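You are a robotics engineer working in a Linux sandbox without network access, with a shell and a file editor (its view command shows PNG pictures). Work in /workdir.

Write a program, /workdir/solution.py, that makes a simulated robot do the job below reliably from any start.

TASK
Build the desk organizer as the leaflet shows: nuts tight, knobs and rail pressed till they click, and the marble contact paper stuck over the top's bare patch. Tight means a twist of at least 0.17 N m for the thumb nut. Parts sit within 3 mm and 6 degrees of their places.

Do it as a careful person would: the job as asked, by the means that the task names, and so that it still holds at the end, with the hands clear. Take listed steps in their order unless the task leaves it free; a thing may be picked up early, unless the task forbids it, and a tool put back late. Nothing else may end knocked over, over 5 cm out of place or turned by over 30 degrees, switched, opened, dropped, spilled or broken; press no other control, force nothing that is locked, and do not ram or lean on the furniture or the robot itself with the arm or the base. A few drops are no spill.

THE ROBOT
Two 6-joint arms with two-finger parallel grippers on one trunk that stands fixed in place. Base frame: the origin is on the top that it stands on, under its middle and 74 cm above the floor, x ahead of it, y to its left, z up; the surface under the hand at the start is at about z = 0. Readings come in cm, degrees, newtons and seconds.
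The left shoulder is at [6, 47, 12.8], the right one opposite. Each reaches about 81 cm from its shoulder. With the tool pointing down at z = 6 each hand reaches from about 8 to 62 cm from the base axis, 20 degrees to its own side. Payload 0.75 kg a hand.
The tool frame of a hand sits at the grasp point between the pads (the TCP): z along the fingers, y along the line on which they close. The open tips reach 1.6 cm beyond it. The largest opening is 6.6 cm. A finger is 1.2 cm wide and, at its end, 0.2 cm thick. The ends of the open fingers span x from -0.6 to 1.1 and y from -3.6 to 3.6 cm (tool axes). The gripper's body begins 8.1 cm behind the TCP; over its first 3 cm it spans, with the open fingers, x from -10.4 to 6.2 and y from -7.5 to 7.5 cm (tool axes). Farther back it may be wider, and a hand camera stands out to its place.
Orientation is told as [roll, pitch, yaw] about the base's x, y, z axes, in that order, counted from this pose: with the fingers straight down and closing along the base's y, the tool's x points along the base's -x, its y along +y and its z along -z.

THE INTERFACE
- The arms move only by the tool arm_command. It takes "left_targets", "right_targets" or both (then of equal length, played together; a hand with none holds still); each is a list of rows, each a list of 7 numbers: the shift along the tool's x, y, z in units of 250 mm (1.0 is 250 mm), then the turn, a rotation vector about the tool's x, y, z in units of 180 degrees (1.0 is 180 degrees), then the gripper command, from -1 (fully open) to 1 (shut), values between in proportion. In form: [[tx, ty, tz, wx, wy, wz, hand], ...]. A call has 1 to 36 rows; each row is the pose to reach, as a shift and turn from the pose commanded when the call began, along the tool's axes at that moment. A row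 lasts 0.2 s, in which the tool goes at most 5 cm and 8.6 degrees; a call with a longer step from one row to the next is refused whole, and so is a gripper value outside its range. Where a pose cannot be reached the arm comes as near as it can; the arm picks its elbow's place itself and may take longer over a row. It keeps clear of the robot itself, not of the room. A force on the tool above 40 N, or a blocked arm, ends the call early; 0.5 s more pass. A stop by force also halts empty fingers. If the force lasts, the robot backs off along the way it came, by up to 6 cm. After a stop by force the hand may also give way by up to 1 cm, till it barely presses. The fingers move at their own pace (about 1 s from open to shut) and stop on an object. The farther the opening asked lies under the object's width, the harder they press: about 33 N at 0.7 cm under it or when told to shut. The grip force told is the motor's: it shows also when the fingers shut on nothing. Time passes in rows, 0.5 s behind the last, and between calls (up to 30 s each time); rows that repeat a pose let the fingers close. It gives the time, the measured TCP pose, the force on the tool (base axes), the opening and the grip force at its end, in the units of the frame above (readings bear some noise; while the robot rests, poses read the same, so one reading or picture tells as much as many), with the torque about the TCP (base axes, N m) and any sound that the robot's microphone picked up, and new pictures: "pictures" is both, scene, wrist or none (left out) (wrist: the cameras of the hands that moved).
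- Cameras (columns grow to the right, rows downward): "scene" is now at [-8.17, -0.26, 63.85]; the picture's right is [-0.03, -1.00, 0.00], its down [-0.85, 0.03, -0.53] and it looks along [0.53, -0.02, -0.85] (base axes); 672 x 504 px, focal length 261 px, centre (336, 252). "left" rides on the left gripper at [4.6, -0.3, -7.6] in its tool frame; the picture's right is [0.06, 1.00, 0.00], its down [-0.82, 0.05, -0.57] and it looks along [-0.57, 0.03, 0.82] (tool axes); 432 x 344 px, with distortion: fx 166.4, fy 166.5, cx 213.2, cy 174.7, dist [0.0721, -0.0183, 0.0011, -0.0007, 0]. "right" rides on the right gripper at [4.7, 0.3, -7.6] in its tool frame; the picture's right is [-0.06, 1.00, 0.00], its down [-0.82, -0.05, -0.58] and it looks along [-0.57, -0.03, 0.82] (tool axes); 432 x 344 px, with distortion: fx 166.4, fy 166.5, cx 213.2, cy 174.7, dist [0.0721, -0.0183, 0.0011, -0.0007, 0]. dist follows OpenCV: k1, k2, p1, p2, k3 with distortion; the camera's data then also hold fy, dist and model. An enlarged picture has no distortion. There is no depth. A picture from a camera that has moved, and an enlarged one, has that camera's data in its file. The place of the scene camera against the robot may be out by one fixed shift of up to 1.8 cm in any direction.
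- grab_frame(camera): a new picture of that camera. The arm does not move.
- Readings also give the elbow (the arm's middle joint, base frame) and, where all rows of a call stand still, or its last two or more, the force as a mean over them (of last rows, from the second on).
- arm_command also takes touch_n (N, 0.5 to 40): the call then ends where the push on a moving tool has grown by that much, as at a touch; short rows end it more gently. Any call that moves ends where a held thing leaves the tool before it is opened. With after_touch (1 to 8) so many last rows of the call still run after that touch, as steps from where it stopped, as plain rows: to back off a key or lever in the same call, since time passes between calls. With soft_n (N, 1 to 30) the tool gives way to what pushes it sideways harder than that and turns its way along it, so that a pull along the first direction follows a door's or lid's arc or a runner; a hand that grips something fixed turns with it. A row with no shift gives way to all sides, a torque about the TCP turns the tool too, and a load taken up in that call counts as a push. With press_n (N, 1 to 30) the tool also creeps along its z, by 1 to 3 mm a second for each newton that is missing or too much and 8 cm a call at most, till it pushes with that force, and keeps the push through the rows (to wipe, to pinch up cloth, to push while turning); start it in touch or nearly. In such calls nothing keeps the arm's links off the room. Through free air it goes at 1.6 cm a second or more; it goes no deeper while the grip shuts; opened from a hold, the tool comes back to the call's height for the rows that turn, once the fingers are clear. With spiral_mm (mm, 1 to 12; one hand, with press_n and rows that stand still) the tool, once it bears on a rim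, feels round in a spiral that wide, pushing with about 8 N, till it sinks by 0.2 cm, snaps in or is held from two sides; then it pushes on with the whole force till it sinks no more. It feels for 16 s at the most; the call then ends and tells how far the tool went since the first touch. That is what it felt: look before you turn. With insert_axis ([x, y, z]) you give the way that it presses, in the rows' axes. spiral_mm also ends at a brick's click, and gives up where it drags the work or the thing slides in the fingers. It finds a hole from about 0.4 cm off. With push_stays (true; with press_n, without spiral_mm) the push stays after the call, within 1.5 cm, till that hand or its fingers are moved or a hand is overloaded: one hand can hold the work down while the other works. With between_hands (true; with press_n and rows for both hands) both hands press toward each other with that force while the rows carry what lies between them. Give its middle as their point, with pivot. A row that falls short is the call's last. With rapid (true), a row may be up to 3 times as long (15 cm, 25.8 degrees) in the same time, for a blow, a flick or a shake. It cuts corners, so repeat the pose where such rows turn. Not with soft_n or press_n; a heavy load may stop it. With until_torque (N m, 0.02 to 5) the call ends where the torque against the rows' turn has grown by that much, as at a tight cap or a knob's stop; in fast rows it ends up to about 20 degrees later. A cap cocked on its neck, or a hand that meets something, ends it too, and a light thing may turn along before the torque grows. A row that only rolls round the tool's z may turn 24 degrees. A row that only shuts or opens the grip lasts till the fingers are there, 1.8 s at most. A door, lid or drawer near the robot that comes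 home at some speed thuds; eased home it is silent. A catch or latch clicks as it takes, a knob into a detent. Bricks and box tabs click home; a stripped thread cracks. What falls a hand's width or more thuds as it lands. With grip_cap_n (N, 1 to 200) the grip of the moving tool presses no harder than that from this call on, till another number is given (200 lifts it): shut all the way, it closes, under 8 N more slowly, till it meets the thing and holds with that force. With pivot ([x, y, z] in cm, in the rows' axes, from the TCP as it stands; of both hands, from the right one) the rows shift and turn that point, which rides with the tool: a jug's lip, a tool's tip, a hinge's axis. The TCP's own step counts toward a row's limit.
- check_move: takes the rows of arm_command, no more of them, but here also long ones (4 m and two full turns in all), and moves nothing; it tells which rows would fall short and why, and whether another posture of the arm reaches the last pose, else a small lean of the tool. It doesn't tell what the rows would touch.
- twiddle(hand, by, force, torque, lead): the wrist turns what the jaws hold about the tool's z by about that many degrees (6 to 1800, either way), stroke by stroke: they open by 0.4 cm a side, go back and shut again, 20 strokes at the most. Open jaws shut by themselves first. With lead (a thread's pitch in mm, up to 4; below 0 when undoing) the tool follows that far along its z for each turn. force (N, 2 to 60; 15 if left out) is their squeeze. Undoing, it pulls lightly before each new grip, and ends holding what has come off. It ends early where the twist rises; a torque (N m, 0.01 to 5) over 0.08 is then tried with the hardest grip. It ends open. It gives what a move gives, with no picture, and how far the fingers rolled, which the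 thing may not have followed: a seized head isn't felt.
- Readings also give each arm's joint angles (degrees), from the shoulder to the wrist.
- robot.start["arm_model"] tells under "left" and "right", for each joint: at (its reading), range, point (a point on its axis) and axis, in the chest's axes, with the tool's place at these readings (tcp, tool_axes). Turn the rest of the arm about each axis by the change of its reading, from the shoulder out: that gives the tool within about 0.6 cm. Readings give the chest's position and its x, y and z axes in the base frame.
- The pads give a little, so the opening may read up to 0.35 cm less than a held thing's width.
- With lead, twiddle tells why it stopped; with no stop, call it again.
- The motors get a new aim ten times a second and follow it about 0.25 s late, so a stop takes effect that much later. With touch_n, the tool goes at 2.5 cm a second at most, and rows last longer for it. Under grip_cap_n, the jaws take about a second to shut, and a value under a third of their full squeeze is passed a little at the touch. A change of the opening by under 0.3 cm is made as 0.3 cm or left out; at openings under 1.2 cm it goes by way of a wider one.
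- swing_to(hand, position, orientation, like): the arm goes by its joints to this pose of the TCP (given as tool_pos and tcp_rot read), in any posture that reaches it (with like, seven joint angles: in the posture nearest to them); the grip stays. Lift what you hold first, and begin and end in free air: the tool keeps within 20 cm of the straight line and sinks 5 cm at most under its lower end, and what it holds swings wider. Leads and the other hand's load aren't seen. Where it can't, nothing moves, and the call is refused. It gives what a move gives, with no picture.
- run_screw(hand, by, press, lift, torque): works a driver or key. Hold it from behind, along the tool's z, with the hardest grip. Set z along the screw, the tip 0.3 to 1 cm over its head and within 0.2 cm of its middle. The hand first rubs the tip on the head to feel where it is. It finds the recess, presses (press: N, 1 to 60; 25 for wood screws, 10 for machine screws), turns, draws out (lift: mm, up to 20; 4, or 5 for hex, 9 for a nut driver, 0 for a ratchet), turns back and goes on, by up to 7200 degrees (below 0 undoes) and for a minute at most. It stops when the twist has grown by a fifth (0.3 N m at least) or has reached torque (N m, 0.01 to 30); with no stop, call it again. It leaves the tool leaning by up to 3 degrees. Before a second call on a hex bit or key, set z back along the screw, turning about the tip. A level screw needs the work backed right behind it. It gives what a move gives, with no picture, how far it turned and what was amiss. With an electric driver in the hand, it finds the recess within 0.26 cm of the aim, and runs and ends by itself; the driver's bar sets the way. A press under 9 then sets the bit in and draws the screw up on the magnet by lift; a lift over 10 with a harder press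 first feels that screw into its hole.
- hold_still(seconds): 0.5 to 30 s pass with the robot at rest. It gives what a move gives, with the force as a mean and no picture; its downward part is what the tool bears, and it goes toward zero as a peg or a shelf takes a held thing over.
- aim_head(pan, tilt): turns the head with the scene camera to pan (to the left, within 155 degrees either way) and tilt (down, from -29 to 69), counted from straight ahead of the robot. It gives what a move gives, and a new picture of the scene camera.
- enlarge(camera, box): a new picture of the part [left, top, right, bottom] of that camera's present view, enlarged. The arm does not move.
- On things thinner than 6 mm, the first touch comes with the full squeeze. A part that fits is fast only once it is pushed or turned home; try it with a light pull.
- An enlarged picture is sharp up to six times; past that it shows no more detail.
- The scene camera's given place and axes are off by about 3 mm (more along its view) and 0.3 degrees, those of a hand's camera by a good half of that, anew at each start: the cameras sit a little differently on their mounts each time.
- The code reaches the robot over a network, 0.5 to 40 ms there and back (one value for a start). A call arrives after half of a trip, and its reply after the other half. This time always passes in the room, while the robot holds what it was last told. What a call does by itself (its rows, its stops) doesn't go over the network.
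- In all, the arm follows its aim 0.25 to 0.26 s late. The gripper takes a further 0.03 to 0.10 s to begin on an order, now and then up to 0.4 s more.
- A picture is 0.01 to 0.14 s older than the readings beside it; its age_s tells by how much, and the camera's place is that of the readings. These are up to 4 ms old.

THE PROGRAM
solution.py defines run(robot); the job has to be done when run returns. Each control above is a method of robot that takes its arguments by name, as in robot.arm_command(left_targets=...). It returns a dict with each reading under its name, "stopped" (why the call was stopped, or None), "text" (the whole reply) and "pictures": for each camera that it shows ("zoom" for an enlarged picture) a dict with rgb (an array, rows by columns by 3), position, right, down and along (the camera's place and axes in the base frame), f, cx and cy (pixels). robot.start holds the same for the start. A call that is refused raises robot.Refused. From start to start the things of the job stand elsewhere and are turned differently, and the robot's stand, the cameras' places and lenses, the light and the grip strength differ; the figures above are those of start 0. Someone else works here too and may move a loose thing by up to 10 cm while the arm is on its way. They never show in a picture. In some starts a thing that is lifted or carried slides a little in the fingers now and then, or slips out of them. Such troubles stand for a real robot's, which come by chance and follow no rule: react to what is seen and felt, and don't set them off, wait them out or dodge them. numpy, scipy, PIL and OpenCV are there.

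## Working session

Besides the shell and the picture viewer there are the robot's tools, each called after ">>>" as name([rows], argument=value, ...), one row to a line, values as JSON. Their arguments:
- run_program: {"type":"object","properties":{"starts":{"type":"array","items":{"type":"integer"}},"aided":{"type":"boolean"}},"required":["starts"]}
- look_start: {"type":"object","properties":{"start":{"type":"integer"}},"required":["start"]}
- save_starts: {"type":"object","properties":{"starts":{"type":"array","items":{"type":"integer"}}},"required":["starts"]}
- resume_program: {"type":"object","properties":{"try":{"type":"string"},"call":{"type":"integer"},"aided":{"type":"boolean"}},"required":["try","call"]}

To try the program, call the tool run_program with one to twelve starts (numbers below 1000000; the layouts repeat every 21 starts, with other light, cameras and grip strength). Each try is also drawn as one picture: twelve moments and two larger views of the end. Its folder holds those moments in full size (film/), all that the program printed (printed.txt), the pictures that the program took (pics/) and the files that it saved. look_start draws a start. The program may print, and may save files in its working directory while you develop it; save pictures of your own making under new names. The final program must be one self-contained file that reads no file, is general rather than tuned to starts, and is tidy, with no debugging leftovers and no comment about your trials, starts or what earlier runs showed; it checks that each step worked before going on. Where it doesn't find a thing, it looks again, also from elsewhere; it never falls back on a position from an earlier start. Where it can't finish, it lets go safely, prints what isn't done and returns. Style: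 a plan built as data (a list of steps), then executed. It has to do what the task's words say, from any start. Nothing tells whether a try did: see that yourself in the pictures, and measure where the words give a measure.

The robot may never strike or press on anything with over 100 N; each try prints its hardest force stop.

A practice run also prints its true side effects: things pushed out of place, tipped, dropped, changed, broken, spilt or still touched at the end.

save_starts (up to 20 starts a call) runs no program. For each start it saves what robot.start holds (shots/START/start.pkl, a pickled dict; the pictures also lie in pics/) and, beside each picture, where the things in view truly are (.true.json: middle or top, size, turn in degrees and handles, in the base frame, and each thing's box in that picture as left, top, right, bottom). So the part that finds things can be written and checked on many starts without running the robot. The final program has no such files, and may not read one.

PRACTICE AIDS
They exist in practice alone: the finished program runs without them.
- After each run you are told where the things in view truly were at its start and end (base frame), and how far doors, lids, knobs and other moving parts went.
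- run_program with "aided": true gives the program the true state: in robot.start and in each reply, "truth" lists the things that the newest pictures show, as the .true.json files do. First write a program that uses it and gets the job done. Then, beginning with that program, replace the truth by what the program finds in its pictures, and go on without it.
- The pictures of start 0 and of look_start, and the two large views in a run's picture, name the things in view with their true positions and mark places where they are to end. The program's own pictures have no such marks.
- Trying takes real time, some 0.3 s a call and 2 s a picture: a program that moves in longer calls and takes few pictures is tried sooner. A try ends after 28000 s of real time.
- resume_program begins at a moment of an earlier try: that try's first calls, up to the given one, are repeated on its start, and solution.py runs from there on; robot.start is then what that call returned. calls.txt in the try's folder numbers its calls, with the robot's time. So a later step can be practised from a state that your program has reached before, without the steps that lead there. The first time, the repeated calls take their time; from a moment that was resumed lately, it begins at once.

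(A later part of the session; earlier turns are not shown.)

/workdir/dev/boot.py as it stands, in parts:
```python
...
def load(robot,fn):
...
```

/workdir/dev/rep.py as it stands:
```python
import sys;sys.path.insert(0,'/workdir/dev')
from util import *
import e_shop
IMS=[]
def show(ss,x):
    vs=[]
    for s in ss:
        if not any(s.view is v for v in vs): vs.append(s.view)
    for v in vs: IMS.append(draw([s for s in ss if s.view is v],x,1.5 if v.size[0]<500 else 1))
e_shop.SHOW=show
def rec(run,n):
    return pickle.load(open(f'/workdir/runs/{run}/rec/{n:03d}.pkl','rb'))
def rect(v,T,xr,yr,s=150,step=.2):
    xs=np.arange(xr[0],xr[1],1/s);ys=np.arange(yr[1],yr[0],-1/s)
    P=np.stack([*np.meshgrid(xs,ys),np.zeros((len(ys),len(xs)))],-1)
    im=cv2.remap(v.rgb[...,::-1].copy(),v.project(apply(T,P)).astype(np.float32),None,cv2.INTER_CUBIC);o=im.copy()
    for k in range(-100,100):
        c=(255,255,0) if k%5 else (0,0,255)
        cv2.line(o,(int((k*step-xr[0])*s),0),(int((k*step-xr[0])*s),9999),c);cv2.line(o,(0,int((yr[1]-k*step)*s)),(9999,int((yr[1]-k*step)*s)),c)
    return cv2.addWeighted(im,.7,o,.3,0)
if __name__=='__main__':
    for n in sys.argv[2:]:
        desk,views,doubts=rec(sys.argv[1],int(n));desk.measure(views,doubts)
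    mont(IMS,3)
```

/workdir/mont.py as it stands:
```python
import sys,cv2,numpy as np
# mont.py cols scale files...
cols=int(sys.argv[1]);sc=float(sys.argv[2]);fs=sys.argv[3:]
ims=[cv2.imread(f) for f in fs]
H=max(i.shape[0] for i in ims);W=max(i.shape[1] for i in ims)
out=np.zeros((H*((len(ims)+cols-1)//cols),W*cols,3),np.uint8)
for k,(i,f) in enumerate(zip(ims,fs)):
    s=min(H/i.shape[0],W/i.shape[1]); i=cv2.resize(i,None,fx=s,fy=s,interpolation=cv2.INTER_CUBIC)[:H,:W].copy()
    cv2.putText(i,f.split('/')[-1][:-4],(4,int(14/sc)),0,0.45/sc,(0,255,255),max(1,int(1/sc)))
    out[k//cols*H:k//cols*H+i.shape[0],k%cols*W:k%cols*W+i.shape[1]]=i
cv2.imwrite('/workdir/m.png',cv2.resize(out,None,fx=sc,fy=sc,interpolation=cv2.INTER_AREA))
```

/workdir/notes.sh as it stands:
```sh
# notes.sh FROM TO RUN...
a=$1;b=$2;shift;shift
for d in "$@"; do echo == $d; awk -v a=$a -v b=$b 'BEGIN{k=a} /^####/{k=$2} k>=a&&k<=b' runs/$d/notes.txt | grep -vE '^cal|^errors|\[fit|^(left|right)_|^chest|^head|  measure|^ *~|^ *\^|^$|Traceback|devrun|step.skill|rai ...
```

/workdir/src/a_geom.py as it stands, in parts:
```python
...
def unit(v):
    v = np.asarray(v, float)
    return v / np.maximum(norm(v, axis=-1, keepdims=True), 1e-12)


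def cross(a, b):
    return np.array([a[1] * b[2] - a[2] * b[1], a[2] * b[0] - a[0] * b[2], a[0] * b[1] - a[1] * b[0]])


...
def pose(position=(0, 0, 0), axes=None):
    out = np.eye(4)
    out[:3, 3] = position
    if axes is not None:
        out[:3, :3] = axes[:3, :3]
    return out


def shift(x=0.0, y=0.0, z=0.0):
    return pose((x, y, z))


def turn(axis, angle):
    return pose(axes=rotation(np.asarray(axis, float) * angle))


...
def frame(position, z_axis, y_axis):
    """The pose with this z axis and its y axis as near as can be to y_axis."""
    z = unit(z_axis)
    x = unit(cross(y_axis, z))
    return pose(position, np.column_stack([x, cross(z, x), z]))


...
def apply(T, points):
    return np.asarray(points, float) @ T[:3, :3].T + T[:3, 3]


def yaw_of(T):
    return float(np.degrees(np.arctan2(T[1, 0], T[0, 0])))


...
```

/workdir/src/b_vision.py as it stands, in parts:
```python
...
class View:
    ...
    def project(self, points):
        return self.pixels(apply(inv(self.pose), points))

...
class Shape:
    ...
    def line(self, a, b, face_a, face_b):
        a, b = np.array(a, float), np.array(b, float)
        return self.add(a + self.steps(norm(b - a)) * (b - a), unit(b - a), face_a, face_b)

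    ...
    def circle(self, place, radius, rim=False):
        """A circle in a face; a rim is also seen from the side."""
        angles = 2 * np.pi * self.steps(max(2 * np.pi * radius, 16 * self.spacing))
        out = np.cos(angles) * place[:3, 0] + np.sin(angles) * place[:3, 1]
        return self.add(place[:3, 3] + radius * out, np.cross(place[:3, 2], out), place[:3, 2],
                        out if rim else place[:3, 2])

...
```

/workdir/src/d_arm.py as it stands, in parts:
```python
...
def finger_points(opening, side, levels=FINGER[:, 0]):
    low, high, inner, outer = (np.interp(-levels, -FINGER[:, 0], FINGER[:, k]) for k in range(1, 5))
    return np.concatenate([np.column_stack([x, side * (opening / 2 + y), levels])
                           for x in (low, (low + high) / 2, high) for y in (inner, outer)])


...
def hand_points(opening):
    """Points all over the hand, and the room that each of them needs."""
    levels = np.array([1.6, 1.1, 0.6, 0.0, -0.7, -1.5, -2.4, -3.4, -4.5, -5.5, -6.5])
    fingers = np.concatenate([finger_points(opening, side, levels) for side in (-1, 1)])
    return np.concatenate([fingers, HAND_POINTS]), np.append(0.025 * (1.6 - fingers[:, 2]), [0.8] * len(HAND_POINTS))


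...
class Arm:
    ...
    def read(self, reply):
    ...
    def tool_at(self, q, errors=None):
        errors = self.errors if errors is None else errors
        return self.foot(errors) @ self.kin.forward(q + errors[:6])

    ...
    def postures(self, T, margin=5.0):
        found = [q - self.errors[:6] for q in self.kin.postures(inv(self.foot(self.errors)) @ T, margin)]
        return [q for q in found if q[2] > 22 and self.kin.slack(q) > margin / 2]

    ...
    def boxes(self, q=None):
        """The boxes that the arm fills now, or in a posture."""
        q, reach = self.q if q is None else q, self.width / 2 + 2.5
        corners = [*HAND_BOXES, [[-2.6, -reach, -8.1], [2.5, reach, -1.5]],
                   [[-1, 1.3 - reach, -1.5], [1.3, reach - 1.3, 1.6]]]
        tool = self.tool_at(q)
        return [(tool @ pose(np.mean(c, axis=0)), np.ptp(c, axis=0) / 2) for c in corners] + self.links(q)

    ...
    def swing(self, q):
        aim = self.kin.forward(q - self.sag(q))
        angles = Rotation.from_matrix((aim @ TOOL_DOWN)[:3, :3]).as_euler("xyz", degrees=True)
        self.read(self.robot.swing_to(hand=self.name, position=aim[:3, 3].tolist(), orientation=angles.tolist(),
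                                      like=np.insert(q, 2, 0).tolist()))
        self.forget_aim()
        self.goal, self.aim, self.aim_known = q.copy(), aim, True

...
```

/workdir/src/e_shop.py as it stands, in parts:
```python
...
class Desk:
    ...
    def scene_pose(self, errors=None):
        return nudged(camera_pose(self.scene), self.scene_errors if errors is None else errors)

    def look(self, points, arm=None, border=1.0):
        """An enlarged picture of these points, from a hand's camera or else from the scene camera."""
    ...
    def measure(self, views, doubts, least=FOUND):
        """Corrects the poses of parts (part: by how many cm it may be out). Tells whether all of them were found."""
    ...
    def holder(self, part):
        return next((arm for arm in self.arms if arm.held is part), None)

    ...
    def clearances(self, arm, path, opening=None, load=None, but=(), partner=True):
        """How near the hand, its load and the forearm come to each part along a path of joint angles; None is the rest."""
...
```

```bash
cd /workdir; awk '/^####/{k=$2} k==12||k==13' runs/049_start4/notes.txt | grep -B8 -E "^FAILED" | grep -E "\[fit|measure" | cut -c1-100 | head -34; grep -n "52 N" runs/049_start4/log.txt | head -1 | cut -c1-330
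```

```text
  [fit 280 call 881]
  measure base 0.56 [28, 71, 69, 0] [ 0.3   0.45  0.01 -0.    0.    0.63]
  measure top 0.56 [28, 71, 69, 0] [-0.04  0.    0.01 -0.03  0.05 -0.  ]
  measure drawer 0.93 [94, 146] [ 0.    0.    0.01 -0.09  0.05 -0.  ]
  [fit 282 call 881]
  measure base 0.57 [28, 71, 69, 0] [ 0.27  0.48  0.02 -0.    0.    0.7 ]
  measure top 0.57 [28, 71, 69, 0] [-0.05  0.01  0.01 -0.    0.1  -0.03]
  measure drawer 0.94 [95, 146] [-0.   -0.   -0.   -0.01 -0.01 -0.01]
  [fit 292 call 896]
  measure base 0.55 [14, 79, 21, 2] [-0.33  0.12 -0.   -0.   -0.   -1.88]
  measure top 0.55 [14, 79, 21, 2] [ 0.01 -0.01  0.   -0.19 -0.08 -0.04]
  measure drawer 0.92 [89, 225] [ 0.   -0.   -0.01  0.08  0.01  0.01]
  [fit 294 call 896]
  measure base 0.54 [14, 77, 20, 2] [-0.34  0.12 -0.   -0.   -0.   -1.97]
  measure top 0.54 [14, 77, 20, 2] [ 0.02 -0.    0.   -0.15 -0.04 -0.02]
  measure drawer 0.91 [88, 224] [-0.    0.   -0.    0.01 -0.01 -0.01]
  [fit 304 call 911]
  measure base 0.55 [13, 81, 20, 1] [-0.4   0.02  0.    0.   -0.   -1.43]
  measure top 0.55 [13, 81, 20, 1] [-0.01  0.    0.01 -0.03  0.03  0.01]
  measure drawer 0.93 [73, 233] [-0.    0.   -0.    0.   -0.01  0.  ]
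  [fit 306 call 911]
  measure base 0.54 [12, 81, 21, 1] [-0.41  0.01  0.    0.    0.   -1.5 ]
  measure top 0.54 [12, 81, 21, 1] [-0.    0.01  0.01 -0.04  0.02  0.02]
  measure drawer 0.93 [73, 233] [ 0.    0.   -0.    0.01  0.   -0.  ]
  [fit 320 call 929]
  measure base 0.59 [10, 77, 28, 1] [ 0.01  0.03  0.01 -0.    0.   -0.61]
  measure top 0.59 [10, 77, 28, 1] [-0.   -0.01  0.   -0.09 -0.06 -0.09]
  measure drawer 0.85 [95, 175] [ 0.    0.   -0.    0.01 -0.01  0.01]
  [fit 322 call 929]
  measure base 0.58 [10, 77, 28, 1] [ 0.01  0.03  0.01 -0.    0.   -0.63]
  measure top 0.58 [10, 77, 28, 1] [-0.   -0.01  0.   -0.09 -0.06 -0.08]
  measure drawer 0.86 [95, 176] [-0.    0.    0.   -0.01  0.01  0.  ]
  measure tall cup 0.93 [166] [ 0.04 -0.05 -0.01 -0.    0.    0.  ]
  [fit 349 call 995]
1001:1001 t1289.4 arm_command {'right_targets': 3} stopped in row 3 (right hand): the force on the tool passed its limit at 52 N (the readings are from after the stop); the commanded pose is now the measured one right joints allow a turn about the tool's z of: [230.0, -110.0] | stops so far: 1, the hardest at 52 N | stopped in r
```

```bash
cd /workdir; sed -n '994,1002p' runs/049_start4/log.txt | cut -c1-90; awk '/^####/{k=$2} k==13' runs/049_start4/notes.txt | grep -A2 "fit 349" | cut -c1-100; python3 mont.py 3 0.7 runs/049_start4/fits/{280,281,292,293,349,350}.jpg
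```

```text
994 t1278.3 enlarge {'camera': 'scene', 'box': [448, 165, 611, 288]}  
995 t1278.3 enlarge {'camera': 'scene', 'box': [210, 342, 306, 414]}  
996 t1278.3 enlarge {'camera': 'scene', 'box': [252, 173, 348, 245]}  
997 t1286.5 arm_command {'right_targets': 29}  right joints allow a turn about the tool's 
998 t1286.5 enlarge {'camera': 'right', 'box': [92, 71, 255, 201]}  
999 t1286.5 enlarge {'camera': 'scene', 'box': [432, 172, 528, 244]}  
1000 t1288.3 arm_command {'right_targets': 5}  right joints allow a turn about the tool's 
1001 t1289.4 arm_command {'right_targets': 3} stopped in row 3 (right hand): the force on 
1002 t1289.4 enlarge {'camera': 'scene', 'box': [232, 211, 488, 403]}  
  [fit 349 call 995]
  measure short cup 0.98 [134] [-0.08  0.93 -0.    0.    0.    0.  ]
  [fit 350 call 996]
```

View /workdir/m.png

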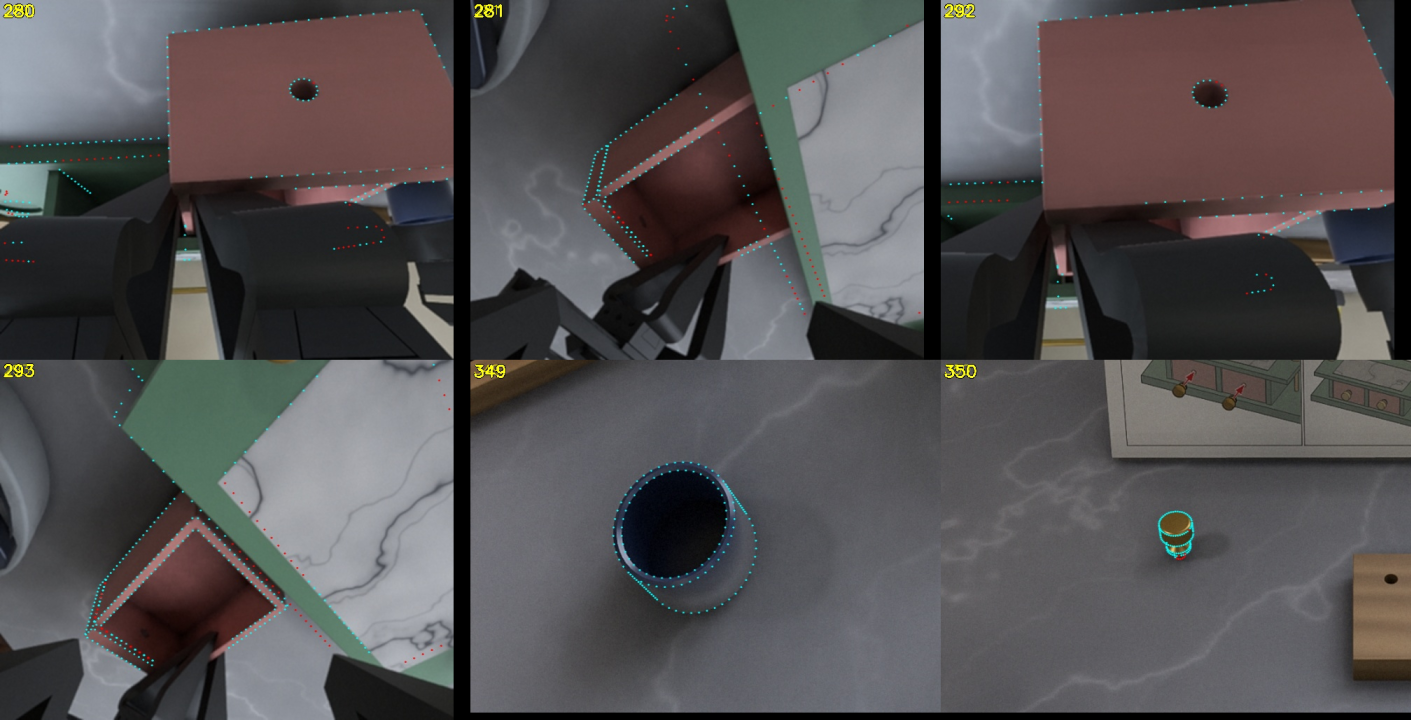

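```bash
cd /workdir; sed -n '/^def behind_boxes/,/^def fit/p' src/b_vision.py; sed -n '/^def support/,/^$/p' src/b_vision.py; sed -n '/def blocks/,/^$/p' src/b_vision.py
```

```text
def behind_boxes(points, eye, boxes):
    """Which points are hidden from the eye by any of the boxes (pose, half sizes)."""
    hidden = np.zeros(len(points), bool)
    for place, half in boxes:
        back = inv(place)
        start = apply(back, eye)
        way = apply(back, points) - start
        way[np.abs(way) < 1e-9] = 1e-9
        a, b = -(start + half) / way, (half - start) / way
        enter, leave = np.minimum(a, b).max(axis=1), np.maximum(a, b).min(axis=1)
        hidden |= (enter < leave) & (leave > 0) & (enter < 1)
    return hidden


class Shape:
    """The edges by which a part is recognised, and the boxes by which it hides others."""

    def __init__(self, spacing=0.4):
        self.spacing = spacing
        self.rows = np.zeros((0, 4, 3))
        self.rods = []
        self.boxes = []

    def add(self, points, tangents, face_a, face_b):
        self.rows = np.concatenate([self.rows, np.stack(np.broadcast_arrays(points, tangents, face_a, face_b), 1)])
        return self

    def steps(self, length):
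        count = max(2, int(round(length / self.spacing)))
        return ((np.arange(count) + 0.5) / count)[:, None]

    def line(self, a, b, face_a, face_b):
        a, b = np.array(a, float), np.array(b, float)
        return self.add(a + self.steps(norm(b - a)) * (b - a), unit(b - a), face_a, face_b)

    def rectangle(self, place, width, height):
        """An outline that lies in a face, which looks along the z axis of place."""
        corners = apply(place, np.array([[-1, -1, 0], [1, -1, 0], [1, 1, 0], [-1, 1, 0]]) * [width / 2, height / 2, 0])
        for k in range(4):
            self.line(corners[k - 1], corners[k], place[:3, 2], place[:3, 2])
        return self

    def circle(self, place, radius, rim=False):
        """A circle in a face; a rim is also seen from the side."""
        angles = 2 * np.pi * self.steps(max(2 * np.pi * radius, 16 * self.spacing))
        out = np.cos(angles) * place[:3, 0] + np.sin(angles) * place[:3, 1]
        return self.add(place[:3, 3] + radius * out, np.cross(place[:3, 2], out), place[:3, 2],
                        out if rim else place[:3, 2])

    def rod(self, a, b, radius, end_radius=None):
        self.rods.append((np.array(a, float), np.array(b, float), radius, end_radius or radius))
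        return self

    def solid(self, centre, size):
        self.boxes.append((pose(centre), np.array(size, float) / 2))
        return self

    def box(self, centre, size):
        half = np.diag(size) / 2
        for k, s, t in itertools.product(range(3), (-1, 1), (-1, 1)):
            middle = centre + s * half[k - 1] + t * half[k - 2]
            self.line(middle - half[k], middle + half[k], s * unit(half[k - 1]), t * unit(half[k - 2]))
        return self.solid(centre, size)

    def join(self, other, place):
        """Adds the edges of another shape."""
        points, *directions = other.rows.transpose(1, 0, 2) @ place[:3, :3].T
        return self.add(points + place[:3, 3], *directions)

    def blocks(self, place, margin=0.1):
        return [(place @ box, half + margin) for box, half in self.boxes]

    def outline(self, eye):
        """Points and tangents of the edges in sight, and the way out where an edge bounds the part."""
        points, tangents, face_a, face_b = self.rows.transpose(1, 0, 2)
        sight = unit(eye - points)
        a, b = (sight * face_a).sum(1), (sight * face_b).sum(1)
        keep = (np.maximum(a, b) > 0.02) & ((np.minimum(a, b) <= 0) | (np.minimum(a, b) > 0.08))
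        outward = (face_a + face_b) * (np.minimum(a, b) <= 0)[:, None]
        parts = [(points[keep], tangents[keep], outward[keep])]
        for start, end, radius, end_radius in self.rods:
            axis, share = unit(end - start), self.steps(norm(end - start))
            across = eye - start - axis * (axis @ (eye - start))
            level = radius + (end_radius - radius) * (axis @ (eye - start)) / norm(end - start)
            near = level / max(norm(across), 1e-6)
            for side in (-1, 1) if abs(near) < 0.9 else ():
                out = near * unit(across) + side * np.sqrt(1 - near ** 2) * np.cross(axis, unit(across))
                first, last = start + radius * out, end + end_radius * out
                parts.append(np.broadcast_arrays(first + share * (last - first), unit(last - first), out))
        points, tangents, outward = (np.concatenate(column) for column in zip(*parts))
        keep = ~behind_boxes(points, eye, self.blocks(np.eye(4), -0.02))
        return points[keep], tangents[keep], outward[keep]


@dataclass
class Sighting:
    """One shape in one view. place and camera give their poses from the numbers being fitted."""
    view: View
    shape: Shape
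    place: object
    camera: object = None
    blocks: list = field(default_factory=list)
    colour: object = None
    own: list = None
    count: int = 0
    support: float = 0.0

    def relative(self, x):
        return inv(self.camera(x) if self.camera else self.view.pose) @ self.place(x)

    def search(self, x, reach):
        """Looks for edges across the outline, up to reach cm to either side of it."""
        view, T = self.view, self.relative(x)
        eye = inv(T)[:3, 3]
        points, tangents, outward = self.shape.outline(eye)
        seen = apply(T, points)
        pixels = view.pixels(seen)
        along = view.pixels(apply(T, points + 0.01 * tangents)) - pixels
        keep = view.holds(pixels, 4) & (seen[:, 2] > 1) & (norm(along, axis=1) > 0.002 * view.f / seen[:, 2])
        keep &= ~behind_boxes(apply(self.place(x), points + 0.3 * unit(eye - points)), apply(self.place(x), eye), self.blocks)
        if view.masked is not None and keep.any():
            keep &= sample(view.masked, pixels) == 0
        self.points, self.origins, self.count = points[keep], pixels[keep], int(keep.sum())
        if not self.count:
            return
        self.scale = view.f / np.median(seen[keep, 2])
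        self.reach = reach = int(np.clip(reach * self.scale + 0.5, 3, 60))
        along = unit(along[keep])
        self.normals = along[:, ::-1] * [1, -1]
        side = np.sign(((view.pixels(apply(T, self.points + 0.01 * outward[keep])) - self.origins)
                        * self.normals).sum(1).round(7))
        self.normals[side < 0] *= -1
        offsets = np.arange(-reach - 3, reach + 3.1, 0.5 if reach < 8 else 1.0)
        lines = self.origins[:, None] + offsets[:, None] * self.normals[:, None]
        profile = np.mean([sample(view.log, lines + k * along[:, None]) for k in (-1.5, 0, 1.5)], axis=0)
        slope = np.gradient(profile, offsets, axis=1)
        grey = slope.mean(axis=2, keepdims=True)
        steep = np.sqrt(grey[..., 0] ** 2 + 3 * ((slope - grey) ** 2).sum(axis=2))
        before, after = np.roll(steep, 1, axis=1), np.roll(steep, -1, axis=1)
        strength = np.tanh(steep / 0.06) * (steep > 0.012) * (steep >= before) * (steep > after)
        strength *= (np.abs(offsets) <= reach) * (0.4 + 0.6 * steep / (steep.max(axis=1, keepdims=True) + 1e-9))
        if self.colour:
            match, step = shows(self.colour, profile), int(2.5 / (offsets[1] - offsets[0]))
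            inner, outer = np.roll(match, step, axis=1), np.roll(match, -step, axis=1)
            strength *= np.where(side[:, None] == 0, np.maximum(inner, outer), inner * (1 - 0.5 * outer))
        best = np.argsort(-strength, axis=1)[:, :6]
        peak = offsets + (offsets[1] - offsets[0]) * (before - after) / np.minimum(2 * (before + after - 2 * steep), -1e-9)
        self.offsets = np.clip(np.take_along_axis(peak, best, 1), -reach - 1, reach + 1)
        self.strength = np.take_along_axis(strength, best, 1)

    def linearised(self, x):
        """How far the outline has moved across itself since the search, and how each number moves it."""
        def across(numbers):
            return ((self.view.pixels(apply(self.relative(numbers), self.points)) - self.origins) * self.normals).sum(1)

        now, jacobian = across(x), np.zeros((self.count, len(x)))
        for k in self.own or range(len(x)):
            jacobian[:, k] = (across(x + 1e-3 * (np.arange(len(x)) == k)) - now) / 1e-3
        return now, jacobian

    def equations(self, x, share):
        """Normal equations that draw the outline to the edges found within this share of the reach."""
        if not self.count:
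            self.support = 0.0
            return 0.0, 0.0
        now, jacobian = self.linearised(x)
        blur = max(share * self.reach, 0.8)
        misses = self.offsets - now[:, None]
        odds = self.strength * np.exp(-0.5 * (misses / blur) ** 2)
        self.miss = (odds ** 2 * misses).sum(1) / ((odds ** 2).sum(1) + 1e-30)
        self.trust = odds.max(1) / (odds.max(1) + 0.08)
        self.support = float(np.mean(self.trust > 0.4))
        weighted = jacobian * (self.trust / (4 * blur ** 2))[:, None]
        return weighted.T @ jacobian, weighted.T @ self.miss


def support(sightings):
    """The share of the outlines that lies on edges."""
    return sum(s.support * s.count for s in sightings) / (sum(s.count for s in sightings) + 3)


def fit(sightings, spread, reaches, start=None):
def support(sightings):
    """The share of the outlines that lies on edges."""
    return sum(s.support * s.count for s in sightings) / (sum(s.count for s in sightings) + 3)

    def blocks(self, place, margin=0.1):
        return [(place @ box, half + margin) for box, half in self.boxes]
```

```bash
cd /workdir; cat > /tmp/a.py <<'E'
import sys,re;sys.path.insert(0,'/workdir/dev')
from rep import *
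np.set_printoptions(precision=1,suppress=True,linewidth=200)
desk,views,doubts=rec('049_start4',280)
print([(p.kind,p.seat is not None,bool(desk.holder(p))) for p in desk.parts])
print([(p.kind,p in desk.parts) for p in doubts])
def sh(ss,x):
    for s in ss[:4]:
        if s.count: print(s.count,s.support,s.points[s.trust<.4][::3].tolist().__repr__()[:0],s.points[s.trust<.4][::4].round(1).tolist())
e_shop.SHOW=sh
desk.measure(views,doubts)
E
python3 /tmp/a.py
```

```text
[('base', False, False), ('leaflet', False, False), ('rack', False, False), ('upright', True, False), ('upright', True, False), ('upright', True, False), ('back', True, False), ('top', True, False), ('bag', False, False), ('block', False, False), ('stand', False, False), ('paper', True, False), ('nut', True, False), ('nut', True, False), ('rail', True, False), ('drawer', False, False), ('drawer', False, True), ('tall cup', False, False), ('short cup', False, False), ('knob', False, False)]
[('base', True), ('drawer', True)]
69 0.7536231884057971  [[6.2, -6.0, 0.4], [-0.8, -6.0, 1.6], [1.8, -6.0, 1.6], [15.5, 4.2, 1.6], [10.6, -1.7, 1.6]]
28 0.42857142857142855  [[-11.2, -5.8, -0.4], [-11.4, -5.0, 0.4], [-11.4, -2.0, 0.4], [11.4, -2.0, 0.4]]
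71 0.43661971830985913  [[-11.2, -5.8, 0.4], [-6.7, -5.8, 0.4], [2.2, -5.8, 0.4], [-11.4, -5.8, -0.2], [-7.5, -1.7, 0.4], [-7.2, -4.4, 0.4], [-3.8, -4.4, 0.4], [-1.8, -4.4, 0.4], [0.3, -4.4, 0.4], [2.2, -4.4, 0.4]]
  measure base 0.56 [28, 71, 69, 0] [ 0.3  0.5  0.  -0.   0.   0.6]
  measure top 0.56 [28, 71, 69, 0] [-0.   0.   0.  -0.   0.1 -0. ]
  measure drawer 0.93 [94, 146] [ 0.   0.   0.  -0.1  0.1 -0. ]
```

```bash
cd /workdir; cat dev/wy.py | head -12; cat > /tmp/a.py <<'E'
import sys,re;sys.path.insert(0,'/workdir/dev')
from rep import *
np.set_printoptions(precision=1,suppress=True,linewidth=200)
n,desk=pickle.load(open('/workdir/runs/049_start4/s13.pkl','rb'))
q=np.array([26.58,5.41,135.16,-92.73,30.05,-58.76]);a=desk.right
print({(k and k.kind):round(v,1) for k,v in desk.clearances(a,[q],1.8).items() if v<5},a.tool_at(q)[:3])
for p in desk.parts: 
    if p.seat is None: print(p.kind,p.pose[:3,3],round(yaw_of(p.pose)))
E
python3 /tmp/a.py; ls runs/049_start4/snap | head -20 | tr '\n' ' '; awk '/^####/{k=$2} k==13' runs/049_start4/notes.txt | grep "\[fit" | sed -n 5,8p;  python3 mont.py 3 0.7 runs/049_start4/fits/{351,352}.jpg runs/049_start4/snap/353_fail.png
```

```text
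import sys,pickle;sys.path.insert(0,'/workdir/dev')
from why import *
import boot
def ld(run,k):
    d=boot.load(type('R',(),{'start':{},'Refused':Exception})(),f'/workdir/runs/{run}/{k}.pkl');return d
if __name__=='__main__':
  k=int(sys.argv[1])
  for run in sys.argv[2:]:
    d=ld(run,f's{k}');st=PLAN[k];site=seat_site(st.kind,d.base.pose@st.seat)
    print(run,d.base.pose[:2,3],yaw_of(d.base.pose),d.left.errors[:6])
    for p in d.loose(st.kind): print(' take',p.pose[:3,3]);why(d,p,take_site(p))
    print(' leave');why(d,p,site)
{None: np.float64(4.1), 'stand': np.float64(0.3), 'drawer': np.float64(-1.5)} [[  0.6  -0.2   0.7  45.5]
 [ -0.1  -1.   -0.2 -37.6]
 [  0.8   0.   -0.6   6.1]]
base [25.3 -5.5  0.1] -53
leaflet [58.4 -6.5 -0. ] -90
rack [29.8 25.8  0. ] -66
bag [42.7 52.1  0. ] -90
block [45.7 -8.2  0. ] -90
stand [ 37.3 -37.4   0. ] -92
drawer [ 47.8 -34.7   4.8] 77
tall cup [ 36.  -54.3   0. ] 0
short cup [ 8. 15.  0.] 90
knob [50.9 10.2 -0. ] 0
284_fail.pkl 284_fail.png 296_fail.pkl 296_fail.png 308_fail.pkl 308_fail.png 324_fail.pkl 324_fail.png 353_fail.pkl 353_fail.png 367_fail.pkl 367_fail.png 372_fail.pkl 372_fail.png 383_fail.pkl 383_fail.png 400_fail.pkl 400_fail.png 417_fail.pkl 417_fail.png   [fit 350 call 996]
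  [fit 351 call 999]
  [fit 354 call 1007]
  [fit 355 call 1008]
```

View /workdir/m.png

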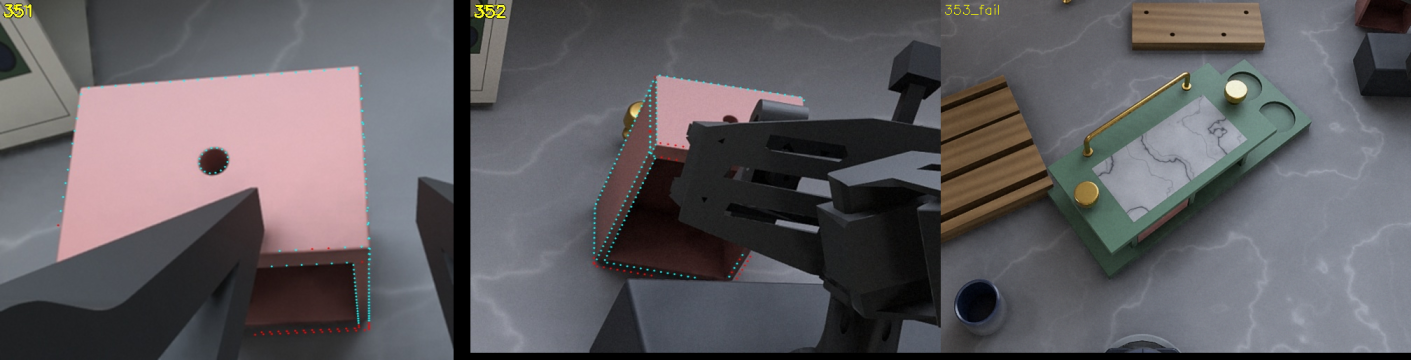

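```bash
cd /workdir; F='lined|feel |^ *(job|self|return|desk|arm|pick|set_down|park\()'; sh notes.sh 11 11 049_start5 049_start11 | grep -v -E "$F" | cut -c1-140 | uniq | head -60;  sh notes.sh 5 5 049_start3 | grep -v -E "$F| way " | cut -c1-140 | head -14
```

```text
== 049_start5
#### 11 press the rail in call 941 t 1165.2 real 2363 cpu 117
leg rail False right 14.3 4.0 [30.72 43.34 64.48 .03 76.46 -139.79] [83. -.23 135.9 3.67 45.04 -91.68] []
 gripped rail .46 [-.04 .15 -.1 -.07 -.33 -.]
d_arm.Trouble: the rail is not in the hand
 TRUE rail [-6.29 -20.06 3.3] yaw 120 tilt 95 [1.5, 5.1]
d_arm.Trouble: the rail cannot be put out of the way
park rail [26.25 -61.13] [29.23 -28.]
== 049_start11
#### 11 press the rail in call 891 t 1137.7 real 1859 cpu 119
leg rail True left 5.64 2.24 [56.24 27.38 99. -31.31 29.02 42.42] [39.84 40.36 95.38 68.3 108.29 -46.84] []
 gripped rail .46 [-.31 -.71 -.16 .32 -.35 -.18]
 seen [.33 -.11 1.79 -.53 -.32 .31]
 seen [.23 -.02 .93 -.4 .25 .21]
 felt [.08 -.02 .61]
d_arm.Trouble: the rail did not find its way in
 TRUE rail [-3.13 4.75 9.5] yaw 178 tilt 1 [7.4, 11.6]
 seen [.46 -.35 1.72 -1.21 .03 -.72]
 seen [-.05 -.06 .82 -.41 -.19 -.11]
 felt [.12 .12 .55]
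d_arm.Trouble: the rail did not find its way in
 TRUE rail [-3.22 4.64 9.5] yaw 178 tilt 1 [7.4, 11.6]
park rail [20.59 55.9] [38.47 6.35]
leg rail True right 5.83 2.24 [52.36 35.65 83.4 30.13 40.26 -66.29] [53.95 59.96 53.34 90.2 90.97 -20.76] []
 gripped rail .46 [-.27 -.06 -.02 -.22 -.32 -.21]
 seen [.01 -.36 1.96 -.66 -.18 2.17]
 seen [-.08 .14 1.13 .09 .65 .02]
 felt [-.02 -.01 .3]
 press 8 [23.04 10.33 10.62] [6.5, 8.9, 6.4] 
 press 14 [23.03 10.31 10.58] [2.7, 3.3, 11.6] 
 sits rail [.27 -.08 1.57] .97
reach rail left .06 [64.39 3.89 105.28 -1.87 70.47 59.93] []
 press 10 [22.1 14.54 12.49] [-1.5, 2.5, 10.0] 
 press 17 [22.1 14.55 12.48] [.6, -.5, 15.7] 
 press 23 [22.09 14.56 12.48] [-2.1, 3.2, 17.7] 
 press 28 [22.08 14.58 12.46] [-1.1, 2.5, 20.6] 
 press 33 [22.05 14.58 12.37] [1.9, -3.1, 22.8] heard: snap
 sits rail [.24 -.17 1.44] .92
 TRUE rail [-3.42 4.62 8.8] yaw -180 tilt 0 [6.7, 10.9]
== 049_start3
#### 5 fit the back panel call 203 t 255.8 real 520 cpu 55
leg back True left 1.61 .0 [49.24 -2.48 126.67 .87 54.67 -56.7] [53.98 34.57 70.49 -.37 73.64 146.84] []
 gripped back .3 [-.06 -.07 -.16 -.26 -.27 .41]
 seen [-.31 .85 2.77 -17.53 3.2 .45]
 seen [-.01 .81 1.82 -17.75 3.86 .54]
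 seen [.48 -.01 .66 -2.13 -.1 -.01]
 down [.49 -.12 .67] [.49 -.11 .64]
 TRUE back [-3.42 4.86 3.8] yaw -179 tilt 0 [1.0, 6.7]
 seen [-.84 .62 1.65 -17.26 4.01 1.15]
 seen [-.3 .74 1.06 -17.93 4.24 .39]
 seen [.62 -.15 .8 -.42 -1.8 -.97]
 down [.71 -.32 1.07] [.72 -.04 .54]
 TRUE back [-2.73 4.9 4.7] yaw 179 tilt 3 [1.6, 7.7]
```

```bash
cd /workdir; awk '/^####/{k=$2} k==5' runs/049_start3/notes.txt | grep -E "\[fit|measure back|down|way" | tail -n +6 | head -19 | cut -c1-100; awk '/^####/{k=$2} k==11' runs/049_start5/notes.txt | grep -B4 -m1 FAILED | cut -c1-100; awk '/^####/{k=$2} k==11' runs/049_start11/notes.txt | grep -E "\[fit|felt|gripped" | sed -n '8,16p' | tr '\n' ' '
```

```text
  [fit 118 call 206]
  [fit 119 call 206]
  [fit 120 call 207]
  [fit 121 call 207]
  [fit 122 call 207]
  [fit 123 call 210]
  measure back 0.96 [38, 66] [-0.13  0.07 -0.    0.14  0.08  0.45]
  [fit 125 call 220]
  measure back 0.94 [23, 100] [-0.1   0.01 -0.02  0.13  0.69  0.05]
  [fit 127 call 227]
  measure back 0.98 [22, 99] [ 0.06  0.   -0.   -0.01 -0.07  0.01]
    way dipped [-0.5  -0.21 -0.2 ]
    way (-0.45, 0.3, -0.5, 18, 4) [-0.33 -0.05 -0.3 ]
    way (-0.45, 0.3, -0.5, 18, 4) [-0.32 -0.04 -0.31]
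    way (-0.45, 0.15, -0.6, 1, 4) [-0.5   0.03 -0.79]
    way (0.55, 0, -0.5, 0, 4) [ 0.08  0.17 -0.55]
    way (0.55, 0, -0.8, 0, 3.0) [ 0.19  0.2  -0.87]
    way (0.3, 0, -1.2000000000000002, 0, 2.0) [ 0.19  0.12 -0.89]
    way (0.1, 0, -1.35, 0, 2.0) [ 0.15  0.12 -0.99]
  measure rail 0.9 [241, 223] [-0.05  0.14  0.04  0.01 -0.   -0.51]
  gripped rail 0.46 [-0.04  0.15 -0.1  -0.07 -0.33 -0.  ]
  [fit 308 call 954]
  measure rail 0.6 [147, 209] [ 0.24 -0.01  0.27 -1.73 -7.37  0.04]
FAILED Traceback (most recent call last):
  [fit 319 call 894]   [fit 320 call 897]   gripped rail 0.46 [-0.31 -0.71 -0.16  0.32 -0.35 -0.18]   [fit 322 call 907]   [fit 324 call 911]   felt [ 0.08 -0.02  0.61]   [fit 327 call 927]   [fit 328 call 928]   [fit 329 call 928] 
```

```bash
cd /workdir; python3 mont.py 3 0.7 runs/049_start3/fits/{129,130}.jpg runs/049_start5/fits/{308,309}.jpg runs/049_start11/fits/{324,325}.jpg
```

```text
(no output)
```

View /workdir/m.png

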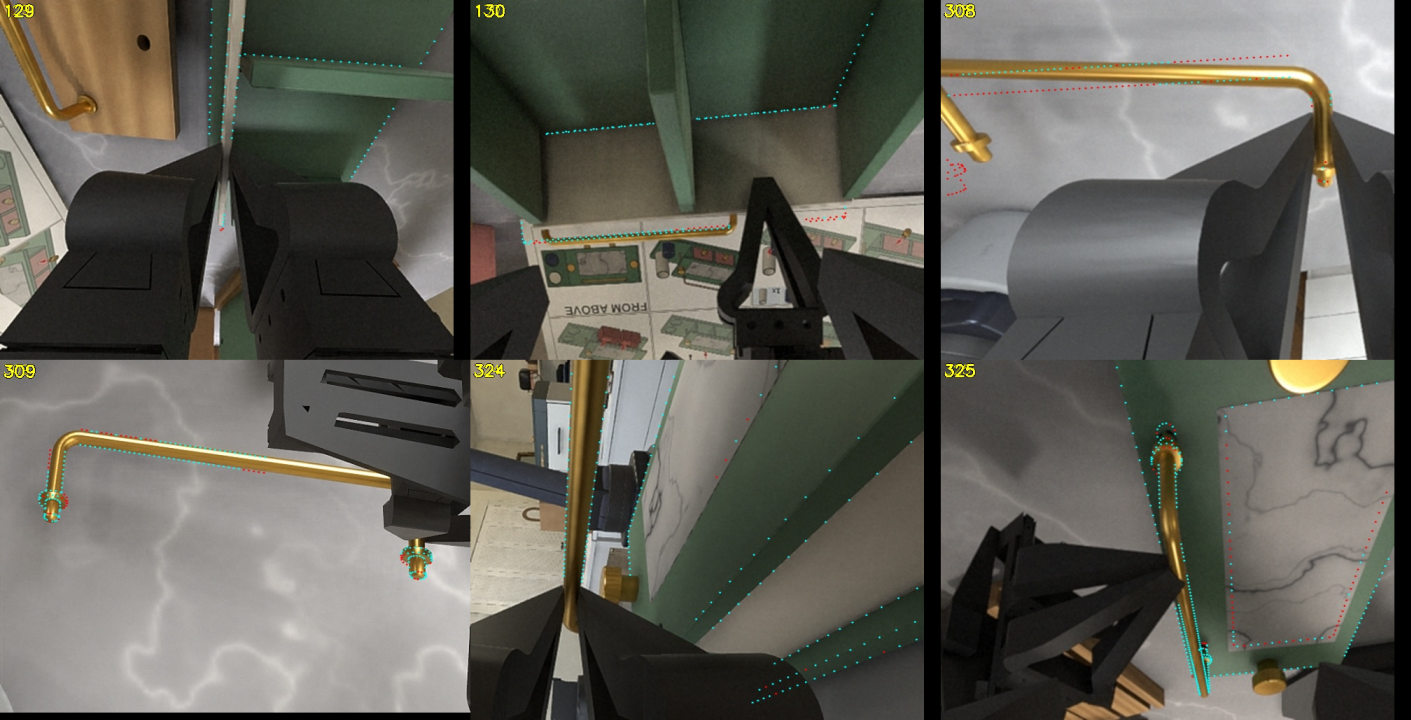

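```bash
cd /workdir; grep -c "gripped" runs/*/notes.txt | awk -F: '{s+=$2} END{print s,"picks"}'; grep "left the tool" runs/*/log.txt | cut -c1-110; n=$(grep -m1 "left the tool" runs/049_start8/log.txt | cut -d' ' -f1); grep -E "^($((n-2))|$((n-1))|$n|$((n+3))) " runs/049_start8/log.txt | cut -c1-420; sh notes.sh 6 6 049_start8 | head -4; cd /tmp; python3 /workdir/dev/wy.py 11 049_start5 | cut -c1-200 | head -30; cd /workdir; python3 mont.py 2 0.9 runs/049_start5/pics/000_scene.png $(ls runs/049_start8/snap/*png | head -1)
```

```text
351 picks
runs/019_start0/log.txt:367 t497.6 arm_command {'left_targets': 6, 'until_torque': 0.25} stopped in row 6 (lef
runs/019_start0/log.txt:369 t498.5 arm_command {'left_targets': 2, 'grip_cap_n': 200} stopped in row 1 (left h
runs/020_start0/log.txt:385 t507.5 arm_command {'left_targets': 2} stopped in row 1 (left hand): the held thin
runs/024_start0/log.txt:460 t570.1 arm_command {'left_targets': 1} stopped in row 1 (left hand): the held thin
runs/024_start0/log.txt:461 t570.7 arm_command {'left_targets': 2} stopped in row 1 (left hand): the held thin
runs/032_start0/log.txt:493 t577.4 arm_command {'right_targets': 12} stopped in row 9 (right hand): the held t
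runs/049_start13/log.txt:543 t690.2 arm_command {'left_targets': 2} stopped in row 2 (left hand): the held thi
runs/049_start14/log.txt:1075 t1345.6 arm_command {'right_targets': 27} stopped in row 25 (right hand): the he
runs/049_start14/log.txt:1344 t1689.8 arm_command {'left_targets': 2} stopped in row 2 (left hand): the held t
runs/049_start5/log.txt:590 t734.8 arm_command {'left_targets': 2} stopped in row 2 (left hand): the held thin
runs/049_start5/log.txt:745 t916.1 arm_command {'right_targets': 2} stopped in row 2 (right hand): the held th
runs/049_start8/log.txt:293 t364.3 arm_command {'left_targets': 19} stopped in row 6 (left hand): the held thi
291 t360.7 arm_command {'left_targets': 2}  left joints allow a turn about the tool's z of: [50.0, -290.0]
292 t362.1 arm_command {'left_targets': 4}  left joints allow a turn about the tool's z of: [50.0, -290.0]
293 t364.3 arm_command {'left_targets': 19} stopped in row 6 (left hand): the held thing left the tool; the commanded pose is now the measured one left joints allow a turn about the tool's z of: [60.0, -280.0] | stopped in row 6 (left hand): the held thing left the tool; the commanded pose is now the measured one
296 t365.3 arm_command {'left_targets': 2}  left joints allow a turn about the tool's z of: [60.0, -280.0]
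== 049_start8
#### 6 lay the top on call 281 t 351.2 real 725 cpu 78
leg top True left 3.21 1.4 [-.99 26.11 85.44 39.67 88.72 -121.83] [29.43 51.91 67.35 73.92 99.33 -39.24] []
 gripped top .74 [.07 -.02 .01 .16 .06 -.06]
049_start5 [27.993 -3.154] -42.30264275600762 [ 1.117 -0.061 -0.371 -1.788 -1.712 -0.709]
 take [ 50.25  -13.067   0.615]
   r . . . . . . . . . . . . . . . . . . . . . . . . . . . . . . . . . . . . . . . . . . . . . . . . . . . . . . . . . . . . . . . . lea lea lea lea lea lea FIX+blo+lea FIX+blo+lea . . . . . . . . lea
 leave
   l 1 1 0 0 0 0 0 0 0 0 0 0 0 0 0 1 1 top 1 1 0 0 0 0 1 0 0 0 0 1 0 0 0 0 1 1 top 1 1 0 0 0 0 0 0 0 0 0 0 0 0 0 1 1 nut+upr+top bas+nut+upr+top FIX+nut+upr+top FIX+nut+top+upr FIX+bas+nut+upr+top FIX
   r 0 0 0 0 0 0 0 0 0 0 0 0 0 0 0 1 0 top 0 0 0 0 0 0 0 0 0 0 0 0 0 0 0 0 0 0 top 0 1 0 0 0 0 0 0 0 0 0 0 0 0 0 0 0 FIX+nut+upr+top FIX+bas+nut+upr+top FIX+nut+upr+top FIX+nut+top+upr FIX+bas+nut+upr
[('leaflet', [56.0, -8.0], -87), ('rack', [36.0, 25.0], -95), ('bag', [43.0, 52.0], 90), ('block', [47.0, -8.0], -99), ('stand', [43.0, -37.0], -88)]
```

View /workdir/m.png

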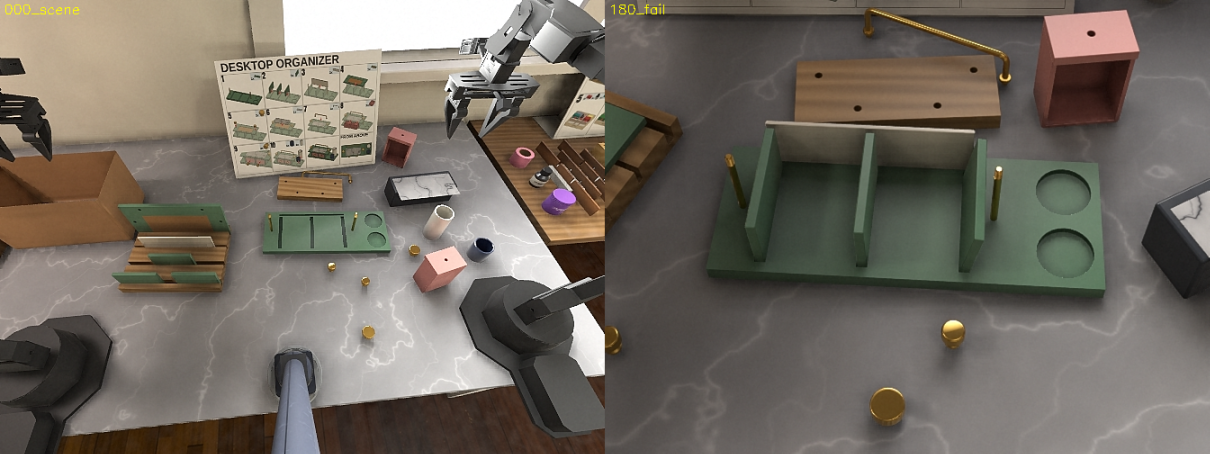

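```bash
cd /workdir; cat dev/why.py | head -24; cd /tmp; python3 /workdir/dev/wy.py 11 049_start5 | sed -n '3,4p' | sed 's/FIX/F/g;s/blo/b/g;s/lea/L/g' | cut -c1-600
```

```text
from fake import *
import collections
def why(desk,part,site,arms=None,short=False):
    for arm in arms or desk.arms:
        out=[]
        for i,hold in enumerate(site.holds or HOLDS[part.kind]):
            r='.'
            for place in site.places:
              for spin in ALIKE[part.kind]:
                T=place@spin@hold.tool
                for q in arm.postures(T):
                    bad=[(o.kind[:3] if o else 'FIX') for o,v in desk.clearances(arm,[q],hold.opening,None,[part],False).items() if v<.1]
                    r='+'.join(bad) or 'path'
            s=best_stop(desk,arm,part,hold,site,20)
            out.append(f'{s.cost:.0f}' if s else r)
        if set(out)!={'.'}: print('  ',arm.name[0],dict(collections.Counter(out)) if short else ' '.join(out))
def S(P,offs=(np.eye(4),),way=UP,holds=None): return Site([P@o for o in offs],[P@m@inv(P) for m in way],holds)
if __name__=='__main__':
  edge=np.array([0,3.7,0]);raised=lambda a,h:shift(z=h)@turn_about(edge,EX,-a)
  for n in map(int,sys.argv[2:]):
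    desk=make(n);B=desk.base.pose;k=sys.argv[1];p=desk.of_kind(k)[0];print(n,p.pose[:2,3],round(yaw_of(p.pose)),B[:2,3])
    desk.parts=[q for q in desk.parts if q.kind not in('upright','back')]
    if k!='top': desk.put(desk.of_kind('top')[0],B@shift(MIDDLE,0,7))
    why(desk,p,Site([p.pose]))
   r . . . . . . . . . . . . . . . . . . . . . . . . . . . . . . . . . . . . . . . . . . . . . . . . . . . . . . . . . . . . . . . . L L L L L L F+b+L F+b+L . . . . . . . . L L L L L dra+L L L F+dra+L F+sta+dra+L . . . . . . . . . L L L L L L L F+dra+L F+dra+L . . . . . . . . . L L L L L L L F+dra+L F+dra+L . . . . . . . . L L L L L dra+L L L F+dra+L F+sta+dra+L . . . . . . . . . . L L L L L L F+b+L F+b+L . . 2 L L 2 . .
 Lve
```

```bash
cd /workdir; cat > solution.py <<'E'
import sys;sys.path.insert(0,'/workdir/dev')
from devrun import *
def run(robot):
    desk=Desk(robot);n,old=pickle.load(open('/workdir/runs/045_start0/s2.pkl','rb'))
    desk.scene_errors=old.scene_errors
    for a,b in zip(desk.arms,old.arms): a.errors=b.errors;a.swing(Arm.REST)
    desk.scene=robot.aim_head(pan=0,tilt=55)['pictures']['scene']
    a=desk.right;eye=desk.scene_pose()[:3,3];ims=[]
    for k in (0,90,180,270):
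        c=np.array([18,-8,30.]);s=unit(eye-c);z=unit(np.cross(s,EX));z*=np.sign(z[1])
        T=frame(c,z,s)@turn(EZ,k)@shift(z=10)
        qs=a.postures(T)
        if not qs: continue
        a.swing(qs[0]);a.read(robot.hold_still(seconds=.5))
        v=desk.look(apply(a.tool,hand_points(OPEN)[0]),None,1)
        im=cv2.resize(v.rgb[...,::-1].copy(),None,fx=1,fy=1);im=(255*(im/255)**.6).astype(np.uint8)
        for place,half in a.boxes()[:4]:
            P=v.project(apply(place,CORNERS*half)).astype(int)
            for i in range(8):
                for j in (1,2,4):
                    if not i&j: cv2.line(im,tuple(P[i].tolist()),tuple(P[i|j].tolist()),(0,255,255),1)
        for s in (-1,1):
            for p in v.project(apply(a.tool,finger_points(OPEN,s))).astype(int): cv2.circle(im,p.tolist(),1,(0,0,255),-1)
        ims.append(im)
    cv2.imwrite('/workdir/m.png',np.vstack([np.hstack(ims[:2]),np.hstack(ims[-2:])]))
E
```

```text
(no output)
```

>>> run_program(starts=[0], aided=true)

```text
start 0: the program ran to its end; ended at 20 s after 15 calls; force stops 0; side effects: none; picture: runs/051_start0/film.png
truly, at the start (base frame, cm): organizer base middle [32.0, 0.7, 4.2], turned -87.0 degrees; short upright middle [27.4, 40.1, 3.6], turned -81.0 degrees; short upright middle [29.4, 27.7, 3.6], turned -81.0 degrees; short upright middle [32.9, 34.6, 3.6], turned -81.0 degrees; back panel middle [37.5, 35.4, 3.6], turned -81.0 degrees; top panel middle [42.0, 36.1, 6.6], turned -81.0 degrees; little drawer middle [48.3, -28.7, 4.9], turned 103.0 degrees; little drawer middle [32.0, -45.2, 4.9], turned -179.0 degrees; tall cup middle [16.0, -27.1, 4.5], turned -104.0 degrees; short cup middle [8.9, -7.8, 2.3], turned -84.0 degrees; marble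 contact paper middle [35.8, -26.8, 6.0], turned -98.0 degrees; thumb nut middle [22.2, -8.1, 1.1], turned 173.0 degrees; thumb nut middle [63.0, -26.9, 1.1], turned 103.0 degrees; drawer knob middle [53.0, 30.0, 1.3], turned 25.0 degrees; drawer knob middle [19.3, 10.4, 1.3], turned 72.0 degrees; brass rail middle [49.3, -5.3, 2.1], turned 46.0 degrees
truly, at the end (base frame, cm): organizer base middle [32.0, 0.7, 4.2], turned -87.0 degrees; short upright middle [27.4, 40.1, 3.6], turned -81.0 degrees; short upright middle [29.4, 27.7, 3.6], turned -81.0 degrees; short upright middle [32.9, 34.6, 3.6], turned -81.0 degrees; back panel middle [37.5, 35.4, 3.6], turned -81.0 degrees; top panel middle [42.0, 36.1, 6.6], turned -81.0 degrees; little drawer middle [48.3, -28.7, 4.9], turned 103.0 degrees; little drawer middle [32.0, -45.2, 4.9], turned -179.0 degrees; tall cup middle [16.0, -27.1, 4.5], turned -104.0 degrees; short cup middle [8.9, -7.8, 2.3], turned -84.0 degrees; marble contact paper middle [35.8, -26.8, 6.0], turned -98.0 degrees; thumb nut middle [22.2, -8.1, 1.1], turned 173.0 degrees; thumb nut middle [63.0, -26.9, 1.1], turned 103.0 degrees; drawer knob middle [53.0, 30.0, 1.3], turned 25.0 degrees; drawer knob middle [19.3, 10.4, 1.3], turned 72.0 degrees; brass rail middle [49.3, -5.3, 2.1], turned 46.0 degrees
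```

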